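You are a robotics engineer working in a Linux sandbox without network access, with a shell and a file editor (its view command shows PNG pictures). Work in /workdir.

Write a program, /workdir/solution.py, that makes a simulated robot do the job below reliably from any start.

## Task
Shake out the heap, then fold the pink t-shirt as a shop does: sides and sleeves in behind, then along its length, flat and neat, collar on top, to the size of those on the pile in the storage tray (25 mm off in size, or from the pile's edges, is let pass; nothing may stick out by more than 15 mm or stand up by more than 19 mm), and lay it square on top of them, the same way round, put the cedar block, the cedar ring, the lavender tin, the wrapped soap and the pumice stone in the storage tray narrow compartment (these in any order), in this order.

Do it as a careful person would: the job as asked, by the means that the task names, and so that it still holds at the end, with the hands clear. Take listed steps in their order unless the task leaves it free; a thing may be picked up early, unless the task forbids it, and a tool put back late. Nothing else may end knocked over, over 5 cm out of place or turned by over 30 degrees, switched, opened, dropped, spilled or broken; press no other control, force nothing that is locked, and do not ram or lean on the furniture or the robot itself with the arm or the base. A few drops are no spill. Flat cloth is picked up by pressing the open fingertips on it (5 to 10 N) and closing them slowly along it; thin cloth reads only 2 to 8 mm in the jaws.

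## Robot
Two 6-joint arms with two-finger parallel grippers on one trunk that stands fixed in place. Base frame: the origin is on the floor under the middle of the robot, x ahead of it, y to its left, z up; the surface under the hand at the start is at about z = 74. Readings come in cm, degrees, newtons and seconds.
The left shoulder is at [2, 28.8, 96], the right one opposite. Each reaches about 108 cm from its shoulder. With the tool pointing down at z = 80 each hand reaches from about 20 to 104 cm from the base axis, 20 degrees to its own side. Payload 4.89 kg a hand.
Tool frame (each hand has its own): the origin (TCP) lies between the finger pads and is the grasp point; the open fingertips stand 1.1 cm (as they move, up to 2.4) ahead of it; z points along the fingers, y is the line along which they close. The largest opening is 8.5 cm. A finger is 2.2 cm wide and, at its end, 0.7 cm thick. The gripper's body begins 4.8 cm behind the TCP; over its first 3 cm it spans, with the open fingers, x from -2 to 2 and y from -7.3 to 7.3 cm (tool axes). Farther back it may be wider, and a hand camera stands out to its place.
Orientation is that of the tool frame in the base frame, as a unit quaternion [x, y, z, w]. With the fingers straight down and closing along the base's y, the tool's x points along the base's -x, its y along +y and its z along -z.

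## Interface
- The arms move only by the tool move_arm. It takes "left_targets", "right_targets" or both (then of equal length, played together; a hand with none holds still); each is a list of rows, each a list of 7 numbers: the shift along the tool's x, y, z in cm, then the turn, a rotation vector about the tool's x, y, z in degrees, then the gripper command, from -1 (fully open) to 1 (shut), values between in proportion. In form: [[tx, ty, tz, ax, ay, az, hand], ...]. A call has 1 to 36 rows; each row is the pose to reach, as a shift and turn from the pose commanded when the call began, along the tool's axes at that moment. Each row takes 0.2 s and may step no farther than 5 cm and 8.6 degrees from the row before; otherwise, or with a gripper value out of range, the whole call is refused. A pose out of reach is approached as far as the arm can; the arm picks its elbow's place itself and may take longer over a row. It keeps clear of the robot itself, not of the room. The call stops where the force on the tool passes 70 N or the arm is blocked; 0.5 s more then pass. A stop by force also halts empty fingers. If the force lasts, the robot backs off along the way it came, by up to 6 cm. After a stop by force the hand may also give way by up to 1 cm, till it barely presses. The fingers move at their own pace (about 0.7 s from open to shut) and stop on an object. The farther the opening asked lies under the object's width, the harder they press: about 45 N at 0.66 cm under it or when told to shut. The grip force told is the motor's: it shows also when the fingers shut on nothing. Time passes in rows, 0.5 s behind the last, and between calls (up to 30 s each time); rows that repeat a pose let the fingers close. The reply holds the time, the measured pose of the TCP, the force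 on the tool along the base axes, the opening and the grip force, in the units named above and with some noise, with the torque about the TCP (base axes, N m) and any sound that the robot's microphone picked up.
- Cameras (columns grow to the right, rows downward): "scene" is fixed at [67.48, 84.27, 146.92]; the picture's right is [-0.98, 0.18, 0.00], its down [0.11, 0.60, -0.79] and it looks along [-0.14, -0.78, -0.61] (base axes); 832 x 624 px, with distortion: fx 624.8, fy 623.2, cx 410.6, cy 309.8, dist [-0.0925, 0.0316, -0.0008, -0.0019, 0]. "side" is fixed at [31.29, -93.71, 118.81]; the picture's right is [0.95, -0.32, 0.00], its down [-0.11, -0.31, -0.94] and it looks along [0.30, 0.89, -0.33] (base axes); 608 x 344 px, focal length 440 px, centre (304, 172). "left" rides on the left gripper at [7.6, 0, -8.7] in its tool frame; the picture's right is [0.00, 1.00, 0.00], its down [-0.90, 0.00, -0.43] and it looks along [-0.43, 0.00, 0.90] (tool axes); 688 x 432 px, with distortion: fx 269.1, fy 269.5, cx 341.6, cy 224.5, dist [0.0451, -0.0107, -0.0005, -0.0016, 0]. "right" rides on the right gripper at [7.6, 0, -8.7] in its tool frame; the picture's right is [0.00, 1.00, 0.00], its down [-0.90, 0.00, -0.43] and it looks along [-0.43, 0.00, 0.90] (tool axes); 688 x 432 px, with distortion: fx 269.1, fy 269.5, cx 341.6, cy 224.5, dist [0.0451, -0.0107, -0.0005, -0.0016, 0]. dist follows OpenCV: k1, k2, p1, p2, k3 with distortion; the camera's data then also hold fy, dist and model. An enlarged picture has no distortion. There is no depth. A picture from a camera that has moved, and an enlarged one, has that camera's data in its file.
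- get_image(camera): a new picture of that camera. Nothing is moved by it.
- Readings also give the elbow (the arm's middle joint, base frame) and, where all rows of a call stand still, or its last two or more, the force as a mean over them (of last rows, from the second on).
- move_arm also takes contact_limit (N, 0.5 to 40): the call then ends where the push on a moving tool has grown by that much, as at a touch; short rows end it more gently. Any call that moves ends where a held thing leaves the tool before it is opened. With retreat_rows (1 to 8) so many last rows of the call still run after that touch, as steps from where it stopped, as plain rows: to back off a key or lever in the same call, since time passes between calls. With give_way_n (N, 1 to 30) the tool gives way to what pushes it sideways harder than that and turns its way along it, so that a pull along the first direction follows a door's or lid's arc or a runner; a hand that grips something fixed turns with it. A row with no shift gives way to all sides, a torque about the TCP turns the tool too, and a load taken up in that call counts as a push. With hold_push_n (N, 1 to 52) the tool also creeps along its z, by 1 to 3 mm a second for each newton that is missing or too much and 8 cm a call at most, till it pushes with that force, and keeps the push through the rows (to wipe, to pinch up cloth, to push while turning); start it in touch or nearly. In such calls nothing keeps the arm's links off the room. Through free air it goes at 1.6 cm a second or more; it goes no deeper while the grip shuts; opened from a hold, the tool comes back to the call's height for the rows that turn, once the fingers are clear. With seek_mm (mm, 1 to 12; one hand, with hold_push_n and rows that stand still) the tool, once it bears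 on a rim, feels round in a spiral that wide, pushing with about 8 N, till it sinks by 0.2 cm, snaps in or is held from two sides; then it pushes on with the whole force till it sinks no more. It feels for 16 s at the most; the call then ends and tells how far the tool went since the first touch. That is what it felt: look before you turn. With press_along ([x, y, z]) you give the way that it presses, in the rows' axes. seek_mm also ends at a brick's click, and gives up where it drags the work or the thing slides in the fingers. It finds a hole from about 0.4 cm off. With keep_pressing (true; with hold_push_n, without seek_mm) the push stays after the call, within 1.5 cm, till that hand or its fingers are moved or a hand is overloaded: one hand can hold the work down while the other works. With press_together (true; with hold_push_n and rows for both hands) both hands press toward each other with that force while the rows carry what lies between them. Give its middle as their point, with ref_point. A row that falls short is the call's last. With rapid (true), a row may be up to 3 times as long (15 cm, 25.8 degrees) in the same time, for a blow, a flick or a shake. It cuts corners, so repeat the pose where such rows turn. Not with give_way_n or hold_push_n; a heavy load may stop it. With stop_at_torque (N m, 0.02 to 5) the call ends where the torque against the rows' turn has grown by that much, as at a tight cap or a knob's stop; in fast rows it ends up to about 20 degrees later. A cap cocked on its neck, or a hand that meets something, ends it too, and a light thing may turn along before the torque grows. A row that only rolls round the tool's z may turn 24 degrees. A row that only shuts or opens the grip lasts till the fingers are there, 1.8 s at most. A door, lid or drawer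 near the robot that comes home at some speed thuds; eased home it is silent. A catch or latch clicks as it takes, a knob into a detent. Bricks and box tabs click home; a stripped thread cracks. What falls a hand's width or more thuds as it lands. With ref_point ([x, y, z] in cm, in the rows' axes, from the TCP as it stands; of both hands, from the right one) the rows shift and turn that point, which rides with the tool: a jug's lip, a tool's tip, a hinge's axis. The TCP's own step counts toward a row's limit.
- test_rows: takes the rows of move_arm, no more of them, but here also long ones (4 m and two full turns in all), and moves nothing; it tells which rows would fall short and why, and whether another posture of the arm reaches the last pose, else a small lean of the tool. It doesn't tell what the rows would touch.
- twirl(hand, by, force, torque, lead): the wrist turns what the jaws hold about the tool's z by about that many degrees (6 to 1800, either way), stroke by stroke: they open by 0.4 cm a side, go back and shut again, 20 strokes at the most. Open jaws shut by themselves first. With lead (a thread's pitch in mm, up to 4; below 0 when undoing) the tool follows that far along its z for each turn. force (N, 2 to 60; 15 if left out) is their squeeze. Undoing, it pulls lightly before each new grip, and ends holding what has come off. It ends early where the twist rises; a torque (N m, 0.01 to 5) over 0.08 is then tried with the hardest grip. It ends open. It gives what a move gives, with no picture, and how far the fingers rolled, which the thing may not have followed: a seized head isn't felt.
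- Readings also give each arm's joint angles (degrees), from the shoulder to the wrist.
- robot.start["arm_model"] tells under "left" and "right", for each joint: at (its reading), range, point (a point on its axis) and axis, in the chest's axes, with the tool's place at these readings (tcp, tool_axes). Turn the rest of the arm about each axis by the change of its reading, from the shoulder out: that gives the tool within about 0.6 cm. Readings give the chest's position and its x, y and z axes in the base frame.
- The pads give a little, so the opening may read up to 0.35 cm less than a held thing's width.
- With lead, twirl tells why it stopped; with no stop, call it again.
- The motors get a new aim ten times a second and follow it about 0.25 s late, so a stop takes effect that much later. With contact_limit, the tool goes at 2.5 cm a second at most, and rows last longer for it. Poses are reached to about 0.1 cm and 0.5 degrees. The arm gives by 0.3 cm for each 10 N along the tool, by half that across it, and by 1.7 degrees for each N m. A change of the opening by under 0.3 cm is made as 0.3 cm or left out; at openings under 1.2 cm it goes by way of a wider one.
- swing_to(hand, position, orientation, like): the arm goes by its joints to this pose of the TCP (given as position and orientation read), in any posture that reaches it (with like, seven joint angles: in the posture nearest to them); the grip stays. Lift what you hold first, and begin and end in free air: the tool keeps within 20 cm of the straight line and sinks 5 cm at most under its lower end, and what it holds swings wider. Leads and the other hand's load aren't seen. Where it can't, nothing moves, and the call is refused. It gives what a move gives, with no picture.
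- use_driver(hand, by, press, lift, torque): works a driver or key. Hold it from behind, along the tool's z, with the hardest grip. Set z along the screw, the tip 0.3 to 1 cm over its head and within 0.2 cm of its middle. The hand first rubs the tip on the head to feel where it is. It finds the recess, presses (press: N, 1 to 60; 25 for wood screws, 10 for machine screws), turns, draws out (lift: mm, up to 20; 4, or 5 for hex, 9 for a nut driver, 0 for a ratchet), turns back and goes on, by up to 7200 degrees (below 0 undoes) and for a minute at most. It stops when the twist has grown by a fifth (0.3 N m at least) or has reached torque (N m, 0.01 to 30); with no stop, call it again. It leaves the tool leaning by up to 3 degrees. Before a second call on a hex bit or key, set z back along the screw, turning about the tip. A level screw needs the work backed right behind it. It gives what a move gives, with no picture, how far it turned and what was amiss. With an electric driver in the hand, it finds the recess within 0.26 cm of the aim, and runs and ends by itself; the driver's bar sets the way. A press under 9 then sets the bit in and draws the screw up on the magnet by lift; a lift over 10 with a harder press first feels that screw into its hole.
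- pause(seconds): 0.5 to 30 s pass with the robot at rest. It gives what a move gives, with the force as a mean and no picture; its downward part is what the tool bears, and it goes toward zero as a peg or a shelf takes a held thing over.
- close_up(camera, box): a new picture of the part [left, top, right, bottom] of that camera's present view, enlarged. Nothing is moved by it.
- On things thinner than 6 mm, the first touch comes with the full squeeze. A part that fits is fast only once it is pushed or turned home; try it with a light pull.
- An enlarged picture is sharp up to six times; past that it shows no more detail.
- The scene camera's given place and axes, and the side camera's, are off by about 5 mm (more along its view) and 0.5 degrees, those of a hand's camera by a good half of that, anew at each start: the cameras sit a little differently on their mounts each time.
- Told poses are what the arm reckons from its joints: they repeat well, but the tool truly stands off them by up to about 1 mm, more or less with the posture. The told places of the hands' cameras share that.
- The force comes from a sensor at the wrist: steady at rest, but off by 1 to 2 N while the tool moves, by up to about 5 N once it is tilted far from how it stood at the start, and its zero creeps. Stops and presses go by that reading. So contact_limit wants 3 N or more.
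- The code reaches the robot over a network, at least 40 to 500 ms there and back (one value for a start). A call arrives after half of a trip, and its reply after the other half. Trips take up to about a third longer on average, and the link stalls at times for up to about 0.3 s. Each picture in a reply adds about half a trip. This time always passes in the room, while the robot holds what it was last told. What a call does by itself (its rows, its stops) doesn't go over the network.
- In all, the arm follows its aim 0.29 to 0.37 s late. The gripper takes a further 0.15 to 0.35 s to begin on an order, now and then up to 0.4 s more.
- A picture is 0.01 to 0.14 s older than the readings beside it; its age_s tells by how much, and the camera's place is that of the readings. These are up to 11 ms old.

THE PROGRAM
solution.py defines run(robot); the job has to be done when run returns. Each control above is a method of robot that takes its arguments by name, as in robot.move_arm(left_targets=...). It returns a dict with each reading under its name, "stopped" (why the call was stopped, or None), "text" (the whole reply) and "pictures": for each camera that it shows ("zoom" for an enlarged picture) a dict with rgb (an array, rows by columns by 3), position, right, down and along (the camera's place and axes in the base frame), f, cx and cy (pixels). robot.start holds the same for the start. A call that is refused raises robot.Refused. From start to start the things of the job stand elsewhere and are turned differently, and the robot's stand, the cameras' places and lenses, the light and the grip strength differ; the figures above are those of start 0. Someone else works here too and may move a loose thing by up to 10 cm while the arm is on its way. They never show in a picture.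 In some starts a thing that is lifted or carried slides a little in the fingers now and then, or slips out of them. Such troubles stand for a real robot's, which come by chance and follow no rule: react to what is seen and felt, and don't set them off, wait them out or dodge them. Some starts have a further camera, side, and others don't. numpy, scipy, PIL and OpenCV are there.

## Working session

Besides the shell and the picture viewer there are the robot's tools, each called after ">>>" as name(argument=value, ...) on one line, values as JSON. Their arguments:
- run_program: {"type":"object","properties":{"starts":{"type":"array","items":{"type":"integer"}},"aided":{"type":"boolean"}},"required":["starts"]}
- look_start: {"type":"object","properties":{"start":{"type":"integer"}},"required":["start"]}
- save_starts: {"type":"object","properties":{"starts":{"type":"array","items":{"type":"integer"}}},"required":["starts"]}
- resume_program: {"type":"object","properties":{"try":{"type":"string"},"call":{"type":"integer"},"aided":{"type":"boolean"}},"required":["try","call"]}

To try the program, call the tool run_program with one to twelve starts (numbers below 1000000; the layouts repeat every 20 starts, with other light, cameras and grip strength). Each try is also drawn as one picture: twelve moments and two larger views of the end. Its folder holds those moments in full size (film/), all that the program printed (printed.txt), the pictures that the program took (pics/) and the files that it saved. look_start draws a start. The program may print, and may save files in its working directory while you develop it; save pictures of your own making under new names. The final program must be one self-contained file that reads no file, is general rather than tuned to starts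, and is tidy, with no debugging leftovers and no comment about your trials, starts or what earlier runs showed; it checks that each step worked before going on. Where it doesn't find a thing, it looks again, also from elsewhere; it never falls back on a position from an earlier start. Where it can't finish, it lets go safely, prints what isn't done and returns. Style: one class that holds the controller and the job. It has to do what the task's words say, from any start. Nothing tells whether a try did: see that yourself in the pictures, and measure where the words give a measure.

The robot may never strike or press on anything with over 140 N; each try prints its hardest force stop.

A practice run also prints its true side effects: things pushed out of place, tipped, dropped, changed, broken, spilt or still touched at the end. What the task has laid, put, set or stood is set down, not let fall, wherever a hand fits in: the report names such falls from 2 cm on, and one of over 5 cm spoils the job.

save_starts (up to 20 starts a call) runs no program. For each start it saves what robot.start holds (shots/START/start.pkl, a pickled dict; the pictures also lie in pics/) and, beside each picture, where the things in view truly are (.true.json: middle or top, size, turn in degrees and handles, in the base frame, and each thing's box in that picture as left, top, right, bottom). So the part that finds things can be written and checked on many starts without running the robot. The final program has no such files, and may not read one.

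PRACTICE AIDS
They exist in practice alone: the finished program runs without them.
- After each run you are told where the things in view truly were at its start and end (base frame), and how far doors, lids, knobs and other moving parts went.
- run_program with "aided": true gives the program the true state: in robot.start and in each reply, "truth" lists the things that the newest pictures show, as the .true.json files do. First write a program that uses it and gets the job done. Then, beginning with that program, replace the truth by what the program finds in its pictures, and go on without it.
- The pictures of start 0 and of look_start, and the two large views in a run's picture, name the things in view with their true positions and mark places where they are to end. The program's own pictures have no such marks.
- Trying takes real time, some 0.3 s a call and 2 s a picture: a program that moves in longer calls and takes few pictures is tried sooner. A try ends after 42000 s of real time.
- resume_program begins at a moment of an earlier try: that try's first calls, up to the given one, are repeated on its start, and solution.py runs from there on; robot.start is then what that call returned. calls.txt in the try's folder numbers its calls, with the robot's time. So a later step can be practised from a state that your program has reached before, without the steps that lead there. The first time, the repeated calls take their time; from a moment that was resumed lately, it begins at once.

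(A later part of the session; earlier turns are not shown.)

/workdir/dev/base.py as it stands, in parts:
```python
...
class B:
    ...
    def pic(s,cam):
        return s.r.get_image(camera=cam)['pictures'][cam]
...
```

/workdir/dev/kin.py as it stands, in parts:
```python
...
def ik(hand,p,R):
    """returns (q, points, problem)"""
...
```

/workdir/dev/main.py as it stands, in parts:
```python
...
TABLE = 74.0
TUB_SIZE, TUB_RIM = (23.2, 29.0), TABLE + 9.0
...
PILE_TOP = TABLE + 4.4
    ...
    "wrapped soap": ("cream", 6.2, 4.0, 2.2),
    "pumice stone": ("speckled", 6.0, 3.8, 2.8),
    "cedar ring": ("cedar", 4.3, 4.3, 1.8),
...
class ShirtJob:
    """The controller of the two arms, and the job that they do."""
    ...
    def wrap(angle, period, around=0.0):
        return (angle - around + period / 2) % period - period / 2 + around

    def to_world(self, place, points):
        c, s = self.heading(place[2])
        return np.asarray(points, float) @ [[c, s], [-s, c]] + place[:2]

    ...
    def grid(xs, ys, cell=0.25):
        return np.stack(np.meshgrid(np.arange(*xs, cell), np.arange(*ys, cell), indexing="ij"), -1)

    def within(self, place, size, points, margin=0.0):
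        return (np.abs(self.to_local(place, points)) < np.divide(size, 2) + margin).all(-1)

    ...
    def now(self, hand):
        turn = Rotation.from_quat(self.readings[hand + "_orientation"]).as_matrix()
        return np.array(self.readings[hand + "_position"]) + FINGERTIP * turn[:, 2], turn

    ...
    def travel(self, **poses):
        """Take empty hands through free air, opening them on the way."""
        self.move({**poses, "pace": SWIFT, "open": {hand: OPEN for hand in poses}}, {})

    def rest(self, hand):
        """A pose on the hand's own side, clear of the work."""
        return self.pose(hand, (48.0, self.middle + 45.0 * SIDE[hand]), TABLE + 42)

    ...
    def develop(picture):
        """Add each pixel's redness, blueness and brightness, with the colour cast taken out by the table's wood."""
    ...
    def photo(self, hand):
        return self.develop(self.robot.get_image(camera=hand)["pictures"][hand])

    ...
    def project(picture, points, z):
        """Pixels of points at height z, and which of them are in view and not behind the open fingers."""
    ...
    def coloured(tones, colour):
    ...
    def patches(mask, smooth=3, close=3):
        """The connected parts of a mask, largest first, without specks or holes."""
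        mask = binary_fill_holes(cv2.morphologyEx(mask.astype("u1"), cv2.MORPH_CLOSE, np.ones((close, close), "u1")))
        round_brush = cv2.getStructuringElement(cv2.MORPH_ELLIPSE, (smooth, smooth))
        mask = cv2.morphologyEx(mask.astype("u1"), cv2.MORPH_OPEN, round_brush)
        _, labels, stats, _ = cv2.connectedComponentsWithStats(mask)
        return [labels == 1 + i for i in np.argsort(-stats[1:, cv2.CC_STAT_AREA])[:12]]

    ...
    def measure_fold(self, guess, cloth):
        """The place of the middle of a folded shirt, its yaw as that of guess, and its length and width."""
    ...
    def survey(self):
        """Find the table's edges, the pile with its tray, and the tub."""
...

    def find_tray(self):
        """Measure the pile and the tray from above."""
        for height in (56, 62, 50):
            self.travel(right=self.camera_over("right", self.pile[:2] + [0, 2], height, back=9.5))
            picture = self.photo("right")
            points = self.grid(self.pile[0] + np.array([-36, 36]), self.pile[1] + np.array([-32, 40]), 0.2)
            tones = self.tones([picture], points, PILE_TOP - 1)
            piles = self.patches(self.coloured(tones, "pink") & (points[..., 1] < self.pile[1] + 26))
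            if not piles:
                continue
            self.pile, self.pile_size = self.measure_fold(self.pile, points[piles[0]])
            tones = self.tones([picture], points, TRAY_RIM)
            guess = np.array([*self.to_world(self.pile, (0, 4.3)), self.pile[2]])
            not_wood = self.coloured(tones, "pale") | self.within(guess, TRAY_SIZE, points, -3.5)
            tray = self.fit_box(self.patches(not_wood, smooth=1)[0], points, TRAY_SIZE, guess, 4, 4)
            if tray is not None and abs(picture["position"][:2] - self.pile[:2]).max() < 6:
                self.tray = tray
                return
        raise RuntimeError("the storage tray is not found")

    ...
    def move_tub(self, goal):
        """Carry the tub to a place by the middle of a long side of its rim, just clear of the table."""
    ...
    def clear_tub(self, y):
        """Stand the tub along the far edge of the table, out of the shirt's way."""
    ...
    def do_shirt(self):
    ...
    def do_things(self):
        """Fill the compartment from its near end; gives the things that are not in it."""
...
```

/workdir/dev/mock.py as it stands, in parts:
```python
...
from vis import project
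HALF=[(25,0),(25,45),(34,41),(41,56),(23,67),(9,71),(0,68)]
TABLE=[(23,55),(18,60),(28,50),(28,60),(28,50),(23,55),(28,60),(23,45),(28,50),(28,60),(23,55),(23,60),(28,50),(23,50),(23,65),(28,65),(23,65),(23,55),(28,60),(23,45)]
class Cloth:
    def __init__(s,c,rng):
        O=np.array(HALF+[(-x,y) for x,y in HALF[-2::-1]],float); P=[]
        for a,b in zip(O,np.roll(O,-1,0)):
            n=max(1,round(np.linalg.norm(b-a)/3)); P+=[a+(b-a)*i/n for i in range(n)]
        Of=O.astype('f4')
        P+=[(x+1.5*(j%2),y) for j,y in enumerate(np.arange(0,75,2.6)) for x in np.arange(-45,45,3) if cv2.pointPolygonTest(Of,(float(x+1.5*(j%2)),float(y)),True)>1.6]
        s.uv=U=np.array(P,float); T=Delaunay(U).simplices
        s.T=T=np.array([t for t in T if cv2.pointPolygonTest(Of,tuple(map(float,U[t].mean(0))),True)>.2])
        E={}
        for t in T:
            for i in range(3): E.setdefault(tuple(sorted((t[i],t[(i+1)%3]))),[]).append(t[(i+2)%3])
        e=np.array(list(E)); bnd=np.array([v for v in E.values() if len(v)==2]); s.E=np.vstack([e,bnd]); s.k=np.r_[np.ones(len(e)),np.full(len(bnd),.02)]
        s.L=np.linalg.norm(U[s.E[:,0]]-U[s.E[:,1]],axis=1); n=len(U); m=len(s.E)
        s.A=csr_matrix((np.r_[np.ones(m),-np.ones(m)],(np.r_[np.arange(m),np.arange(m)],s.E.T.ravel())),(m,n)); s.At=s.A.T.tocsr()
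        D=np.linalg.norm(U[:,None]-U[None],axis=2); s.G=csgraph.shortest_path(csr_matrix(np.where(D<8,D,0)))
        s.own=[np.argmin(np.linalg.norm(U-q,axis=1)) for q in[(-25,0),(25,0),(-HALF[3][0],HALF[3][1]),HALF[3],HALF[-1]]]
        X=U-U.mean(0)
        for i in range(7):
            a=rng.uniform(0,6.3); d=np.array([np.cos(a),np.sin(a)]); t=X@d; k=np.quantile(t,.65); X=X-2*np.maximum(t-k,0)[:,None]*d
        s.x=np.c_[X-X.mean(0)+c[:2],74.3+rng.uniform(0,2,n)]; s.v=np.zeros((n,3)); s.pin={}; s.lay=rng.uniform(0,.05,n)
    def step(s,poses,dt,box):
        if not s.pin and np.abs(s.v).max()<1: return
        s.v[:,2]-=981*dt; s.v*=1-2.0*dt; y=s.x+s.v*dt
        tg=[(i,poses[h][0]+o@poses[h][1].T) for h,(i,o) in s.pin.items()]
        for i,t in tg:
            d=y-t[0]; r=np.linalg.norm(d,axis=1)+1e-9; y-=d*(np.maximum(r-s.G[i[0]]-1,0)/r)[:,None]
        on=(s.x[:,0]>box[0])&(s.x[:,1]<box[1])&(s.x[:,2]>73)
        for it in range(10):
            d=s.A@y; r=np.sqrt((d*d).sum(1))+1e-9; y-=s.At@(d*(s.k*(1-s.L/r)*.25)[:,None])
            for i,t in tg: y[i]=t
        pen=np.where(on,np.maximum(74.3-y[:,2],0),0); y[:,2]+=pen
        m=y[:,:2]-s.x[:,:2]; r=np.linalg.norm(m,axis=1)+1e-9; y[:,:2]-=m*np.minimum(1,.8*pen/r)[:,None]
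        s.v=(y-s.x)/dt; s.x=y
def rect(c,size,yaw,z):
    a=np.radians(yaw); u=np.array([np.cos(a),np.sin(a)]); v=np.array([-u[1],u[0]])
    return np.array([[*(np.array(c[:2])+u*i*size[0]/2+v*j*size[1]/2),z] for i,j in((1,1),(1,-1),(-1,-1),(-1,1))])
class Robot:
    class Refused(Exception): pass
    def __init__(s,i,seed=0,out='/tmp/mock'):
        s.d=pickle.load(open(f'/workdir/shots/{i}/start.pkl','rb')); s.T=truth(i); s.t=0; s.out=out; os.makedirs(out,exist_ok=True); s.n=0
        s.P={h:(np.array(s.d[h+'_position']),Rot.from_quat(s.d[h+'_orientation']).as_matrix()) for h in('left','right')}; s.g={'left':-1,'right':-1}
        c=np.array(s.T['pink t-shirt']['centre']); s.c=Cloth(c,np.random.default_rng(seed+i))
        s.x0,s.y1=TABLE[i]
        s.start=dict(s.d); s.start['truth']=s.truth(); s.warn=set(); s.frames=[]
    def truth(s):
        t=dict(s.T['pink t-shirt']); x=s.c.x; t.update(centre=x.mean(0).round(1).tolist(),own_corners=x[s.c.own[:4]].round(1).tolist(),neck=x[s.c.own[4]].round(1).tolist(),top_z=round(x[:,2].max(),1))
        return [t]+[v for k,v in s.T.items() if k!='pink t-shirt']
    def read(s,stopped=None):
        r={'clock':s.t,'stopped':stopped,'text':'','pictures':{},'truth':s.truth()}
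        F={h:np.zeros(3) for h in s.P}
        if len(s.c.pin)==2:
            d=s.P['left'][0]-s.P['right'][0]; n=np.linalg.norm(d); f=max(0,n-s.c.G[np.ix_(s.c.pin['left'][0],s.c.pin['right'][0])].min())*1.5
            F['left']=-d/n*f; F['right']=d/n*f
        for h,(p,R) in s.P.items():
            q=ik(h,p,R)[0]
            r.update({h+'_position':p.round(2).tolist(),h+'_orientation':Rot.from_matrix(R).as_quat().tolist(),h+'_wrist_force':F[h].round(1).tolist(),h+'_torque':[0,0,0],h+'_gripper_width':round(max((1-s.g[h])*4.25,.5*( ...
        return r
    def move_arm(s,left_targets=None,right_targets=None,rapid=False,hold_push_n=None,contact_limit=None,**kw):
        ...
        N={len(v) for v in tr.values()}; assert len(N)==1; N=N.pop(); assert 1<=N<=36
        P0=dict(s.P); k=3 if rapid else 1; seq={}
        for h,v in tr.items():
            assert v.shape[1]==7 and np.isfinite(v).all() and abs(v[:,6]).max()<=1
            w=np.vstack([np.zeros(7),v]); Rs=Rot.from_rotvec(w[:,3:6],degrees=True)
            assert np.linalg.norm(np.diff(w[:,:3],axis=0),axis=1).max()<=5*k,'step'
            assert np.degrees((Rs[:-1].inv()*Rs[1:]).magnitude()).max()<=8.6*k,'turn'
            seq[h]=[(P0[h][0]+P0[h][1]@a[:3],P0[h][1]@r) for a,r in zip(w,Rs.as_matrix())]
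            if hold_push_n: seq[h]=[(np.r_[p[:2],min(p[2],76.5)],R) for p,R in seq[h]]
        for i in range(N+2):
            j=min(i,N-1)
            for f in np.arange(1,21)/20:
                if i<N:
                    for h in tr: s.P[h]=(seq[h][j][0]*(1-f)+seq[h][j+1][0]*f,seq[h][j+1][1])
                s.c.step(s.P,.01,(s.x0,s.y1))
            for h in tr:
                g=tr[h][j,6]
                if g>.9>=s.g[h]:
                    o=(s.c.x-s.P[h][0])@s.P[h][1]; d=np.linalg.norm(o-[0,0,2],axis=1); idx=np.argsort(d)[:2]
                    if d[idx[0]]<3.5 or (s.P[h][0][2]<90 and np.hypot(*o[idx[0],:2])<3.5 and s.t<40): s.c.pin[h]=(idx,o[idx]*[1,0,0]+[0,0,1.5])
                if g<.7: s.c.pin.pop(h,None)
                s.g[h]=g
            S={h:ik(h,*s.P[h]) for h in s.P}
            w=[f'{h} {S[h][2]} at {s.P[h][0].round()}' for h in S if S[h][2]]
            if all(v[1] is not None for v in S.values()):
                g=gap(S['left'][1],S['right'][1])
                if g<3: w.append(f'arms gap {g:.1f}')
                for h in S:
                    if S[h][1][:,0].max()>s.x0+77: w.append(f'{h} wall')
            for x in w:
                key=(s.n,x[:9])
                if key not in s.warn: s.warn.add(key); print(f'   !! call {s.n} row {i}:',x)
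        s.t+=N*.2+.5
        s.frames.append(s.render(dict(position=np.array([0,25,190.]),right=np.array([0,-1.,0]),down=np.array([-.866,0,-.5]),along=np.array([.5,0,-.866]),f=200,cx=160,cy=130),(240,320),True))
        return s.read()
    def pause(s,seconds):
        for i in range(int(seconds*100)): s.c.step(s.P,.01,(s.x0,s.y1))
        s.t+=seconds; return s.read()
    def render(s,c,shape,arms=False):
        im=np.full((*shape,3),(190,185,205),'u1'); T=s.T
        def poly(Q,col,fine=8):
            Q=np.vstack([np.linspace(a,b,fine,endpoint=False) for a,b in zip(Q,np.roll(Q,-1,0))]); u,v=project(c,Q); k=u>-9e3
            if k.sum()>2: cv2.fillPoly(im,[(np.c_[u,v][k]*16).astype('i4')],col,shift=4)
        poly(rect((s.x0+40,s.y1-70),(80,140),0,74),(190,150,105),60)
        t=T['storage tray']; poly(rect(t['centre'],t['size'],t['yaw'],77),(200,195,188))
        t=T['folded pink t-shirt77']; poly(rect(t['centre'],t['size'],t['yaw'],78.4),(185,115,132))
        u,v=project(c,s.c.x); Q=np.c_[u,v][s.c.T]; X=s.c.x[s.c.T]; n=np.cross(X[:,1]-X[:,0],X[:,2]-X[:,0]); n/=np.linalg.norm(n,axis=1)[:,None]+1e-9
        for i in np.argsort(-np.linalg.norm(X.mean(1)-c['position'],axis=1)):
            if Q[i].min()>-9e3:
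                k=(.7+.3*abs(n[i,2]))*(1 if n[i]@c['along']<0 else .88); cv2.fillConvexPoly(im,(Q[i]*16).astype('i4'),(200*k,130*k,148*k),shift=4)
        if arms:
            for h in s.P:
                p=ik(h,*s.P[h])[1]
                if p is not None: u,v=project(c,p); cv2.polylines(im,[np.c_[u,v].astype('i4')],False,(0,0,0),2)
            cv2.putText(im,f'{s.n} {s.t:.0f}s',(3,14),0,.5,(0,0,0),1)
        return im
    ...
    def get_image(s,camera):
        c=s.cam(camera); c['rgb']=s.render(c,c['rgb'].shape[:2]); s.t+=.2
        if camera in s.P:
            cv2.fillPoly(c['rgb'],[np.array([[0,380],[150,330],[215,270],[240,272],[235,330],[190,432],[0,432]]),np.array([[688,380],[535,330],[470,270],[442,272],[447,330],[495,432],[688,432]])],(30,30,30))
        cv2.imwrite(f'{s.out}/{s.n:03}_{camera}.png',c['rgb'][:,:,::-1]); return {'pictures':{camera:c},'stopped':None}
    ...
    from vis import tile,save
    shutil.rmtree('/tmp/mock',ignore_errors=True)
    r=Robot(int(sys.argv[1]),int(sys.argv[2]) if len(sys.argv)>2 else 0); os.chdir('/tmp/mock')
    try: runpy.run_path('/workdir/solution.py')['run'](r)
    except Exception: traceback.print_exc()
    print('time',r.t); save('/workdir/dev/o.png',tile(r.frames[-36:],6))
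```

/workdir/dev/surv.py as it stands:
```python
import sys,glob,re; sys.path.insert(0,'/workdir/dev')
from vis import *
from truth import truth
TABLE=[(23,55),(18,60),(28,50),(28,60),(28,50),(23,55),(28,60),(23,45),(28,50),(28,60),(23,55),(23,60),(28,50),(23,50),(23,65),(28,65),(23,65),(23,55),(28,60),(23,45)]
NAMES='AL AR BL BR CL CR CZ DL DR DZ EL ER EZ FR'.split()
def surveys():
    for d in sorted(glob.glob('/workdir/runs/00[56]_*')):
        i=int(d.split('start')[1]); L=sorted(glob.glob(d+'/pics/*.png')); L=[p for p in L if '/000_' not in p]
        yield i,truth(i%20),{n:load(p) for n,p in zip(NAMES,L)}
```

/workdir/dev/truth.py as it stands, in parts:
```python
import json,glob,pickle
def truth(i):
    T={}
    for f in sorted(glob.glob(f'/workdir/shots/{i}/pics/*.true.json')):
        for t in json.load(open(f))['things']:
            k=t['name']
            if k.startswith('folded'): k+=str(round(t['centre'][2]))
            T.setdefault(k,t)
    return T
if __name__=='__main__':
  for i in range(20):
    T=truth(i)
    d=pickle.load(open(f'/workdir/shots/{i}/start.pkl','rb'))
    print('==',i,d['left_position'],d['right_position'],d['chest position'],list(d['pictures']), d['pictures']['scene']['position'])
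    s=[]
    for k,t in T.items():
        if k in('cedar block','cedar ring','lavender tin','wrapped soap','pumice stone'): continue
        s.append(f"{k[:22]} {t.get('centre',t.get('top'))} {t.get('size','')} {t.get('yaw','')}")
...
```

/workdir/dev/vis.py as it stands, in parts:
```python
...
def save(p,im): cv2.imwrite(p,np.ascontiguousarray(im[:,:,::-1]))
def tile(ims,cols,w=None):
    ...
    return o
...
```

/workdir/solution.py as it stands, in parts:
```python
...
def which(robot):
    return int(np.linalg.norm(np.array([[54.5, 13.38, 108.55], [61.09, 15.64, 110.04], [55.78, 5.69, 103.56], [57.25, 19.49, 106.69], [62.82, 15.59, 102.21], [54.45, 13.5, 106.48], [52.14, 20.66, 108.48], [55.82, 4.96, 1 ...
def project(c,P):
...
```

```bash
cd /workdir; cat > /tmp/t3.py <<'E'
import sys; sys.path.insert(0,'dev')
from surv import *
from main import *
class Rb: start={}
ims=[];i2=[]
for i,T,P in surveys():
    if 'BR' not in P: continue
    j=ShirtJob(Rb); t=T['folded pink t-shirt77']; pl=np.array([*t['centre'][:2],t['yaw']])
    pl[2]=j.wrap(pl[2],90)
    g=j.grid((-23,23),(-19,19),.2); pic=j.develop(P['BR']); W=j.to_world(pl,g); u,v,s=j.project(pic,W,77.4)
    tones=j.tones([pic],W,77.4); m=j.patches(j.coloured(tones,'pink'))[0]
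    med=np.median(tones[m],0); m2=j.patches(m&(tones[...,0]>.65*med[0])&(tones[...,2]>med[2]-.6),smooth=3)[0]
    im=cv2.remap(pic['rgb'],u,v,cv2.INTER_CUBIC)
    for mm,c in((m,(0,255,0)),(m2,(0,0,255))): cv2.drawContours(im,cv2.findContours(mm.astype('u1'),0,1)[0],-1,c,1)
    ims.append(im[::-1,::-1].copy()); p,sz=j.measure_fold(pl,W[m2]); print(i,(p-pl).round(1),sz.round(1))
    t=T['pumice stone']; g=j.grid((-6,6),(-6,6),.1)+t['centre'][:2]; pic=j.develop(P['ER']); u,v,s=j.project(pic,g,77.6); im=cv2.remap(pic['rgb'],u,v,cv2.INTER_CUBIC)
    m=j.patches(j.coloured(j.tones([pic],g,77.6),'speckled'),19,5)[0]; cv2.drawContours(im,cv2.findContours(m.astype('u1'),0,1)[0],-1,(0,255,0),1); i2.append(cv2.resize(im[::-1,::-1],(190,190)))
save('dev/o.png',cv2.resize(tile(ims[:9]+i2[:9],9),None,fx=1,fy=1))
E
python3 /tmp/t3.py
```

```text
0 [-0.5 -0.5 -0.5] [36.3 27.7]
1 [ 0.3 -0.2  0.8] [36.  27.4]
12 [-0.6  0.1  0.1] [36.  27.6]
19 [-0.  -0.   0.1] [36.4 27.9]
5 [ 0.1 -0.   0.4] [35.8 27. ]
16 [-0.7  0.1 -0.3] [35.8 27.2]
27 [ 0.2  0.  -0.6] [35.7 27.4]
33 [-0.1 -0.3  0.4] [36.2 27.8]
4 [-0.   0.1  0.3] [36.  27.8]
```

View /workdir/dev/o.png

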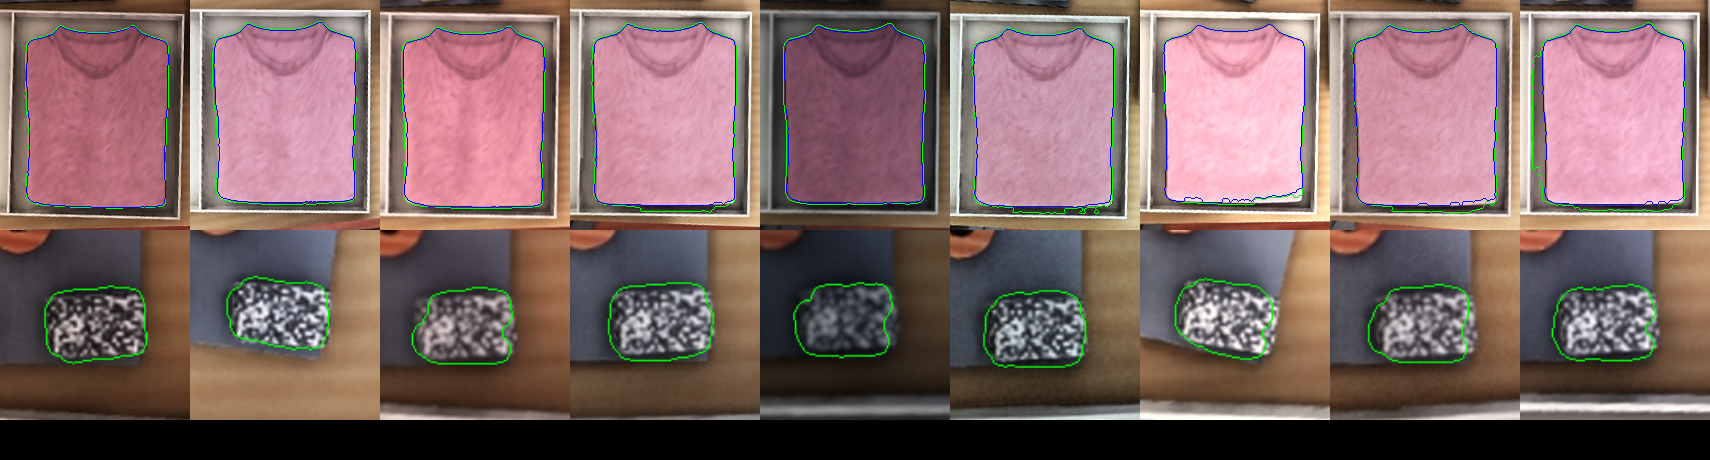

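```bash
cd /workdir; python3 - <<'E'
s=open('dev/main.py').read()
s=s.replace('''            tones = self.tones([picture], points, PILE_TOP - 1)
            piles = self.patches(self.coloured(tones, "pink") & (points[..., 1] < self.pile[1] + 26))
            if not piles:
                continue
            self.pile, self.pile_size = self.measure_fold(self.pile, points[piles[0]])
''','''            top = self.top_shirt(picture, points, PILE_TOP - 1)
            if top is None:
                continue
            self.pile, self.pile_size = self.measure_fold(self.pile, points[top])
''')
s=s.replace('''    def find_tray(self):''','''    def top_shirt(self, picture, points, z):
        """The mask of the uppermost shirt in the tray, without the pink shadows round it."""
        tones = self.tones([picture], points, z)
        inner = self.within(self.pile, (20, 16), points) & self.coloured(tones, "pink")
        if not inner.any():
            return None
        red, _, light = np.median(tones[inner], 0)
        same = (tones[..., 2] > light - 0.6) & self.coloured(tones, "pinkish")
        same &= (tones[..., 0] > 0.65 * red) | ((tones[..., 2] > light) & (tones[..., 0] > 0.35 * red))
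        return next((patch for patch in self.patches(same) if patch[inner].mean() > 0.8), None)

    def find_tray(self):''')
open('dev/main.py','w').write(s)

s=open('dev/mock.py').read()
s=s.replace("HALF=[(25,0),(25,45),(34,41),(41,56),(23,67),(9,71),(0,68)]","HALF=[(24,0),(23.7,38),(28.5,35),(37,46),(21.2,58),(9.4,63.5),(8,64.5),(4.5,62.8),(0,62.2)]")
s=s.replace("(-25,0),(25,0)","(-24,0),(24,0)")
s=s.replace("pen=np.where(on,np.maximum(74.3-y[:,2],0),0)","pen=np.where(on,np.maximum(np.where((np.abs(y[:,:2]-s.pile)<[18,14]).all(1),78.6,74.3)-y[:,2],0),0)")
s=s.replace("s.x0,s.y1=TABLE[i]","s.x0,s.y1=TABLE[i]; s.c.pile=np.array(s.T['folded pink t-shirt77']['centre'][:2]); t=s.T.get('clothes tub',dict(centre=[s.x0+40,s.y1-20],yaw=0)); s.tub=np.array([*t['centre'][:2],t['yaw']],float); s.tubhold=None")
s=s.replace("if hold_push_n: seq[h]=[(np.r_[p[:2],min(p[2],76.5)],R) for p,R in seq[h]]","if hold_push_n: seq[h]=[(p+R[:,2]*max(0,p[2]+2.5*R[2,2]-74),R) for p,R in seq[h]]")
s=s.replace('''                    o=(s.c.x-s.P[h][0])@s.P[h][1]; d=np.linalg.norm(o-[0,0,2],axis=1); idx=np.argsort(d)[:2]
                    if d[idx[0]]<3.5 or (s.P[h][0][2]<90 and np.hypot(*o[idx[0],:2])<3.5 and s.t<40): s.c.pin[h]=(idx,o[idx]*[1,0,0]+[0,0,1.5])
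                if g<.7: s.c.pin.pop(h,None)
''','''                    o=(s.c.x-s.P[h][0])@s.P[h][1]; d=np.linalg.norm(o-[0,0,2],axis=1); idx=np.argsort(d)[:max(2,(d<2.0).sum())]
                    if not hold_push_n and h=='left' and 9<np.linalg.norm(s.P[h][0][:2]-s.tub[:2])<13.5 and s.P[h][0][2]<83:
                        s.tubhold=(s.P[h][0].copy(),s.P[h][1].copy(),s.tub.copy())
                    elif d[idx[0]]<3.5 or (s.P[h][0][2]<90 and np.hypot(*o[idx[0],:2])<3.5 and not hold_push_n): s.c.pin[h]=(idx,o[idx]*[1,0,0]+[0,0,1.5])
                if g<.7:
                    s.c.pin.pop(h,None)
                    if h=='left': s.tubhold=None
                if s.tubhold and h=='left':
                    p0,R0,t0=s.tubhold; dR=s.P[h][1]@R0.T; a=np.arctan2(dR[1,0],dR[0,0]); v=t0[:2]-p0[:2]
                    s.tub=np.array([*(s.P[h][0][:2]+[v[0]*np.cos(a)-v[1]*np.sin(a),v[0]*np.sin(a)+v[1]*np.cos(a)]),t0[2]+np.degrees(a)])
''')
s=s.replace(".5*(h in s.c.pin))",".5*(h in s.c.pin or (h=='left' and bool(s.tubhold))))")
s=s.replace('''        s.t+=N*.2+.5
''','''        s.t+=N*.2+.5+4*bool(hold_push_n)
''')
s=s.replace('''            S={h:ik(h,*s.P[h]) for h in s.P}
''','''            if contact_limit and len(s.c.pin)==2 and np.linalg.norm(s.read()['left_wrist_force'])>contact_limit: s.t+=i*.2+.5; return s.read('contact')
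            S={h:ik(h,*s.P[h]) for h in s.P}
''')
s=s.replace('''        u,v=project(c,s.c.x); Q''','''        poly(rect(s.tub,(23.2,29),s.tub[2],83),(205,200,190))
        u,v=project(c,s.c.x); Q''')
s=s.replace("def __init__(s,i,seed=0,out='/tmp/mock'):","def __init__(s,i,seed=0,out='/tmp/mock'):\n        s.mock=True")
s=s.replace("s.start=dict(s.d);","s.start=dict(s.d); s.start['mock']=True;")
s=s.replace('''    def pause(s,seconds):''','''    def face_up(s):
        X=s.c.x[s.c.T]; U=s.c.uv[s.c.T]; n=np.cross(X[:,1]-X[:,0],X[:,2]-X[:,0])[:,2]; m=np.cross(U[:,1]-U[:,0],U[:,2]-U[:,0])
        return (n*m).sum()>0
    def pause(s,seconds):''')
s=s.replace("shutil.rmtree('/tmp/mock',ignore_errors=True)","out=f'/tmp/mock{sys.argv[1]}'; shutil.rmtree(out,ignore_errors=True)")
s=s.replace("else 0); os.chdir('/tmp/mock')","else 0,out); os.chdir(out)")
s=s.replace("save('/workdir/dev/o.png',tile(r.frames[-36:],6))","save('/workdir/dev/o.png',tile(r.frames[-48:],8,240)); pickle.dump(r.frames,open('frames.pkl','wb'))")
open('dev/mock.py','w').write(s)
E
cat > dev/wrap.py <<'E'


# ======================================================================= development only
import time, json, traceback, builtins
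_log = open("log.txt", "w")
_T0 = time.time()


def print(*a):
    builtins.print(*a, file=_log, flush=True)


def fmt(v):
    if isinstance(v, dict):
        return "{" + " ".join(f"{k}:{fmt(x)}" for k, x in v.items() if k not in ("rgb", "tones")) [:200] + "}"
    if isinstance(v, (list, tuple)):
        return "(" + " ".join(map(fmt, v)) + ")"
    if isinstance(v, np.ndarray):
        return "[" + " ".join(f"{x:.1f}" for x in v.ravel()) + "]" if v.size < 10 else f"<{v.shape}>"
    if isinstance(v, (float, np.floating)):
        return f"{v:.3f}" if abs(v) < 0.3 else f"{v:.1f}"
    return str(v)


STARTS = np.array([[54.5, 13.38, 108.55], [61.09, 15.64, 110.04], [55.78, 5.69, 103.56], [57.25, 19.49, 106.69], [62.82, 15.59, 102.21], [54.45, 13.5, 106.48], [52.14, 20.66, 108.48], [55.82, 4.96, 106.48], [55.04, 10.57, 108.28], [55.0, 11.04, 104.44], [53.74, 16.17, 108.2], [55.04, 10.64, 108.45], [55.9, 4.27, 102.39], [55.35, 8.63, 102.94], [54.61, 12.3, 102.64], [56.49, 21.81, 109.39], [63.46, 25.85, 111.45], [55.75, 5.6, 106.07], [59.71, 21.68, 111.01], [56.08, 0.16, 107.53]])


class Dev(ShirtJob):
    def __init__(self, robot):
        super().__init__(robot)
        self.layout = int(np.linalg.norm(STARTS - robot.start["left_position"], axis=1).argmin())
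        self.mock = robot.start.get("mock")
        self.calls = 0
        self.T = None

    def send(self, tracks, options):
        super().send(tracks, options)
        self.calls += 1
        L = self.readings
        print(f"   {time.time()-_T0:.0f}s c{L['clock']:.1f} #{self.calls} n{len(next(iter(tracks.values())))} {fmt(options) if options else ''} {L['stopped'] or ''}",
              *[f"| {h[0]} {fmt(self.now(h)[0])} e{np.linalg.norm(self.now(h)[0]-tracks[h][-1][0]):.1f} F{fmt(np.array(L[h+'_wrist_force']))} w{L[h+'_gripper_width']} g{L[h+'_grip_force']:.0f}" for h in tracks],
              [l for l in L.get("text", "").split("\n") if "ound" in l] or "")
        self.note(L)

    def note(self, L):
        for t in L.get("truth") or []:
            if t["name"] == "pink t-shirt" and t != self.T:
                self.T = t
                print("        T", fmt([np.array(p) for p in t["own_corners"] + [t["neck"]]]), {k: v for k, v in t.items() if k not in ("own_corners", "neck", "name", "box", "corners")})

    def photo(self, hand):
        L = self.robot.get_image(camera=hand)
        self.calls += 1
        self.note(L)
        self.things = {t["name"]: t for t in L.get("truth") or []}
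        print(f"   photo #{self.calls} {hand}")
        return self.develop(L["pictures"][hand])

    def enlarged(self, *a):
        self.calls += 1
        return super().enlarged(*a)

    def snap(self, *cams):
        for c in cams:
            if not self.mock:
                try:
                    self.note(self.robot.get_image(camera=c))
                    self.calls += 1
                except Exception:
                    pass

    def front_is_up(self, *a):
        return self.robot.face_up() if self.mock else super().front_is_up(*a)


def traced(name):
    inner = getattr(Dev, name)
    static = isinstance(ShirtJob.__dict__.get(name), staticmethod)

    def outer(self, *a, **k):
        print(f"> {name}", fmt(a), fmt(k) if k else "")
        out = inner(*a, **k) if static else inner(self, *a, **k)
        if out is not None:
            print(f"< {name}", fmt(out))
        return out
    setattr(Dev, name, outer)


for _n in """survey find_tray find_tub move_tub view_cloth pinch release let_go grab_heap heap_top take_lowest stretch lay_diagonal lay_flat
 match_diagonal match_flat neckline tuck measure_fold fold_sides lay_on_pile spot_thing carry_thing stow""".split():
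    if hasattr(Dev, _n):
        traced(_n)


def run(robot):
    job = Job(robot)
    try:
        job.run()
    except Exception as e:
        print(traceback.format_exc())
        builtins.print("EXC", repr(e)[:150])
    builtins.print(f"layout {job.layout} clock {job.readings['clock']:.0f} real {time.time()-_T0:.0f}")

E
cat > dev/x1.py <<'E'
class Job(Dev):
    def run(self):
        self.survey()
        print(self.near, self.far, self.left_edge, fmt(self.pile), fmt(self.pile_size), fmt(self.tray))
        self.clear_tub(self.left_edge - TUB_SIZE[1] / 2 - 8)
        if self.mock:
            self.do_shirt()
        else:
            builtins.print("missing", self.do_things())
            self.travel(right=self.rest("right"))
        self.move_tub(self.tub_home)
        self.travel(left=self.rest("left"))
E
cat dev/main.py dev/wrap.py dev/x1.py > solution.py; python3 /tmp/t2.py | grep -v block | cut -c1-110; time python3 dev/mock.py 0; cut -c1-220 /tmp/mock0/log.txt | grep -v '^        T' | head -150
```

```text
0 True 0.1s edges 1.0 0.0 0.0 tub0 [58. 33.] pile [-0.4 -0.4 -1. ] [36.4 27.9] tray [-0.1 -0.3 -1. ] tub [0.2 
1 True 0.1s edges 0.5 0.0 0.0 tub0 [62. 40.] pile [ 0.3 -0.2  0.6] [36.  27.3] tray [ 0.6 -0.2 -0.3] tub [-0.1
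12 True 0.1s edges 0.5 0.0 -0.5 tub0 [73. 27.] pile [-0.5  0.2 -0.2] [36.1 27.5] tray [-0.2  0.2 -0. ] tub [-0
19 True 0.1s edges 0.5 0.0 -0.5 tub0 [62. 23.] pile [-0.  -0.   0.1] [36.5 28. ] tray [ 0.1 -0.1  1. ] tub [-0
2 True 0.1s edges 0.5 1.0 -0.5 tub0 [84. 32.]
5 True 0.1s edges 0.5 0.0 -1.0 tub0 [61. 34.] pile [-0.  -0.1  0.4] [35.7 27.2] tray [ 0.4 -0.   0.6] tub [-0.
16 True 0.1s edges 0.5 0.0 -0.5 tub0 [65. 47.] pile [-0.7  0.1 -0.1] [35.8 27.2] tray [-0.4  0.1  0.1] tub [-0
27 True 0.1s edges 0.5 0.0 -1.0 tub0 [60. 21.] pile [ 0.2  0.1 -0.8] [36.  27.6] tray [ 0.2  0.  -0.1] tub [-0
33 True 0.1s edges 1.0 0.5 0.0 tub0 [73. 34.] pile [-0.2 -0.2  0.5] [36.4 27.9] tray [ 0.1 -0.3 -0.1] tub [ 0.
4 True 0.1s edges 0.5 0.0 -0.5 tub0 [77. 32.] pile [-0.   0.2  0.6] [36.2 27.7] tray [ 0.1  0.1 -0.4] tub [-0.
48 True 0.1s edges 0.0 -0.5 -1.0 tub0 [76. 32.]
9 True 0.1s edges 0.5 0.0 -6.0 tub0 [82. 44.]
EXC ValueError("Unknown format code 'f' for object of type 'numpy.str_'")
layout 0 clock 24 real 1
time 24.4
> survey () 
   0s c1.9 #1 n7   | l [55.0 52.0 130.0] e0.0 F[0.0 0.0 0.0] w8.5 g0 | r [55.0 -42.0 130.0] e0.0 F[0.0 0.0 0.0] w8.5 g0 
   photo #2 left
   photo #3 right
   0s c3.6 #4 n4   | l [55.0 32.0 130.0] e0.0 F[0.0 0.0 0.0] w8.5 g0 | r [55.0 -56.0 130.0] e0.0 F[0.0 0.0 0.0] w8.5 g0 
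   photo #5 left
   photo #6 right
> find_tray () 
   0s c5.3 #7 n4   | r [47.3 -37.2 117.7] e0.0 F[0.0 0.0 0.0] w8.5 g0 
   photo #8 right
> measure_fold ([47.3 -44.8 -2.2] <(28158, 2)>) 
< measure_fold ([47.3 -44.8 -2.0] [38.4 29.3])
23.0 103.0 55.0 [47.3 -44.8 -2.0] [38.4 29.3] [47.6 -40.5 -3.3]
> find_tub () 
   0s c6.8 #9 n4   | l [58.9 27.9 111.7] e0.0 F[0.0 0.0 0.0] w8.5 g0 
   photo #10 left
> move_tub ([90.9 32.5 180.0]) 
> find_tub () 
   0s c7.9 #11 n2   | l [58.3 27.2 111.7] e0.0 F[0.0 0.0 0.0] w8.5 g0 
   photo #12 left
   0s c10.0 #13 n7   | l [59.2 44.3 89.0] e0.0 F[0.0 0.0 0.0] w4.5 g0 
   0s c11.1 #14 n3 {contact_limit:12}  | l [59.2 44.3 78.0] e0.0 F[0.0 0.0 0.0] w4.5 g0 
   0s c11.8 #15 n1   | l [59.2 44.3 78.0] e0.0 F[0.0 0.0 0.0] w0.5 g40 
   1s c17.1 #16 n24   | l [79.5 32.5 78.1] e0.0 F[0.0 0.0 0.0] w0.5 g40 
   1s c18.8 #17 n6   | l [79.5 32.5 92.1] e0.0 F[0.0 0.0 0.0] w4.5 g0 
> find_tub () 
   1s c21.9 #18 n13   | l [95.1 26.5 112.6] e0.0 F[0.0 0.0 0.0] w8.5 g0 
   photo #19 left
> view_cloth () 
   1s c24.0 #20 n7   | l [53.0 38.0 116.8] e0.0 F[0.0 0.0 0.0] w8.5 g0 | r [53.0 -0.8 116.8] e0.0 F[0.0 0.0 0.0] w8.5 g0 
   photo #21 left
   photo #22 right
Traceback (most recent call last):
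  File "/workdir/solution.py", line 1036, in run
    job.run()
    ~~~~~~~^^
  File "/workdir/solution.py", line 1048, in run
    self.do_shirt()
    ~~~~~~~~~~~~~^^
  File "/workdir/solution.py", line 818, in do_shirt
    place, mask, points = self.shake_out()
                          ~~~~~~~~~~~~~~^^
  File "/workdir/solution.py", line 716, in shake_out
    mask, points, pictures = self.view_cloth()
                             ~~~~~~~~~~~~~~~^^
  File "/workdir/solution.py", line 1022, in outer
    print(f"< {name}", fmt(out))
                       ~~~^^^^^
  File "/workdir/solution.py", line 955, in fmt
    return "(" + " ".join(map(fmt, v)) + ")"
                 ~~~~~~~~^^^^^^^^^^^^^
  File "/workdir/solution.py", line 953, in fmt
    return "{" + " ".join(f"{k}:{fmt(x)}" for k, x in v.items() if k not in ("rgb", "tones")) [:200] + "}"
                 ~~~~~~~~^^^^^^^^^^^^^^^^^^^^^^^^^^^^^^^^^^^^^^^^^^^^^^^^^^^^^^^^^^^^^^^^^^^^
  File "/workdir/solution.py", line 953, in <genexpr>
    return "{" + " ".join(f"{k}:{fmt(x)}" for k, x in v.items() if k not in ("rgb", "tones")) [:200] + "}"
                                 ~~~^^^
  File "/workdir/solution.py", line 953, in fmt
    return "{" + " ".join(f"{k}:{fmt(x)}" for k, x in v.items() if k not in ("rgb", "tones")) [:200] + "}"
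                 ~~~~~~~~^^^^^^^^^^^^^^^^^^^^^^^^^^^^^^^^^^^^^^^^^^^^^^^^^^^^^^^^^^^^^^^^^^^^
  File "/workdir/solution.py", line 953, in <genexpr>
    return "{" + " ".join(f"{k}:{fmt(x)}" for k, x in v.items() if k not in ("rgb", "tones")) [:200] + "}"
                                 ~~~^^^
  File "/workdir/solution.py", line 957, in fmt
    return "[" + " ".join(f"{x:.1f}" for x in v.ravel()) + "]" if v.size < 10 else f"<{v.shape}>"
                 ~~~~~~~~^^^^^^^^^^^^^^^^^^^^^^^^^^^^^^^
  File "/workdir/solution.py", line 957, in <genexpr>
    return "[" + " ".join(f"{x:.1f}" for x in v.ravel()) + "]" if v.size < 10 else f"<{v.shape}>"
                            ^^^^^^^
ValueError: Unknown format code 'f' for object of type 'numpy.str_'

real	0m1.770s
user	0m1.778s
sys	0m0.183s
```

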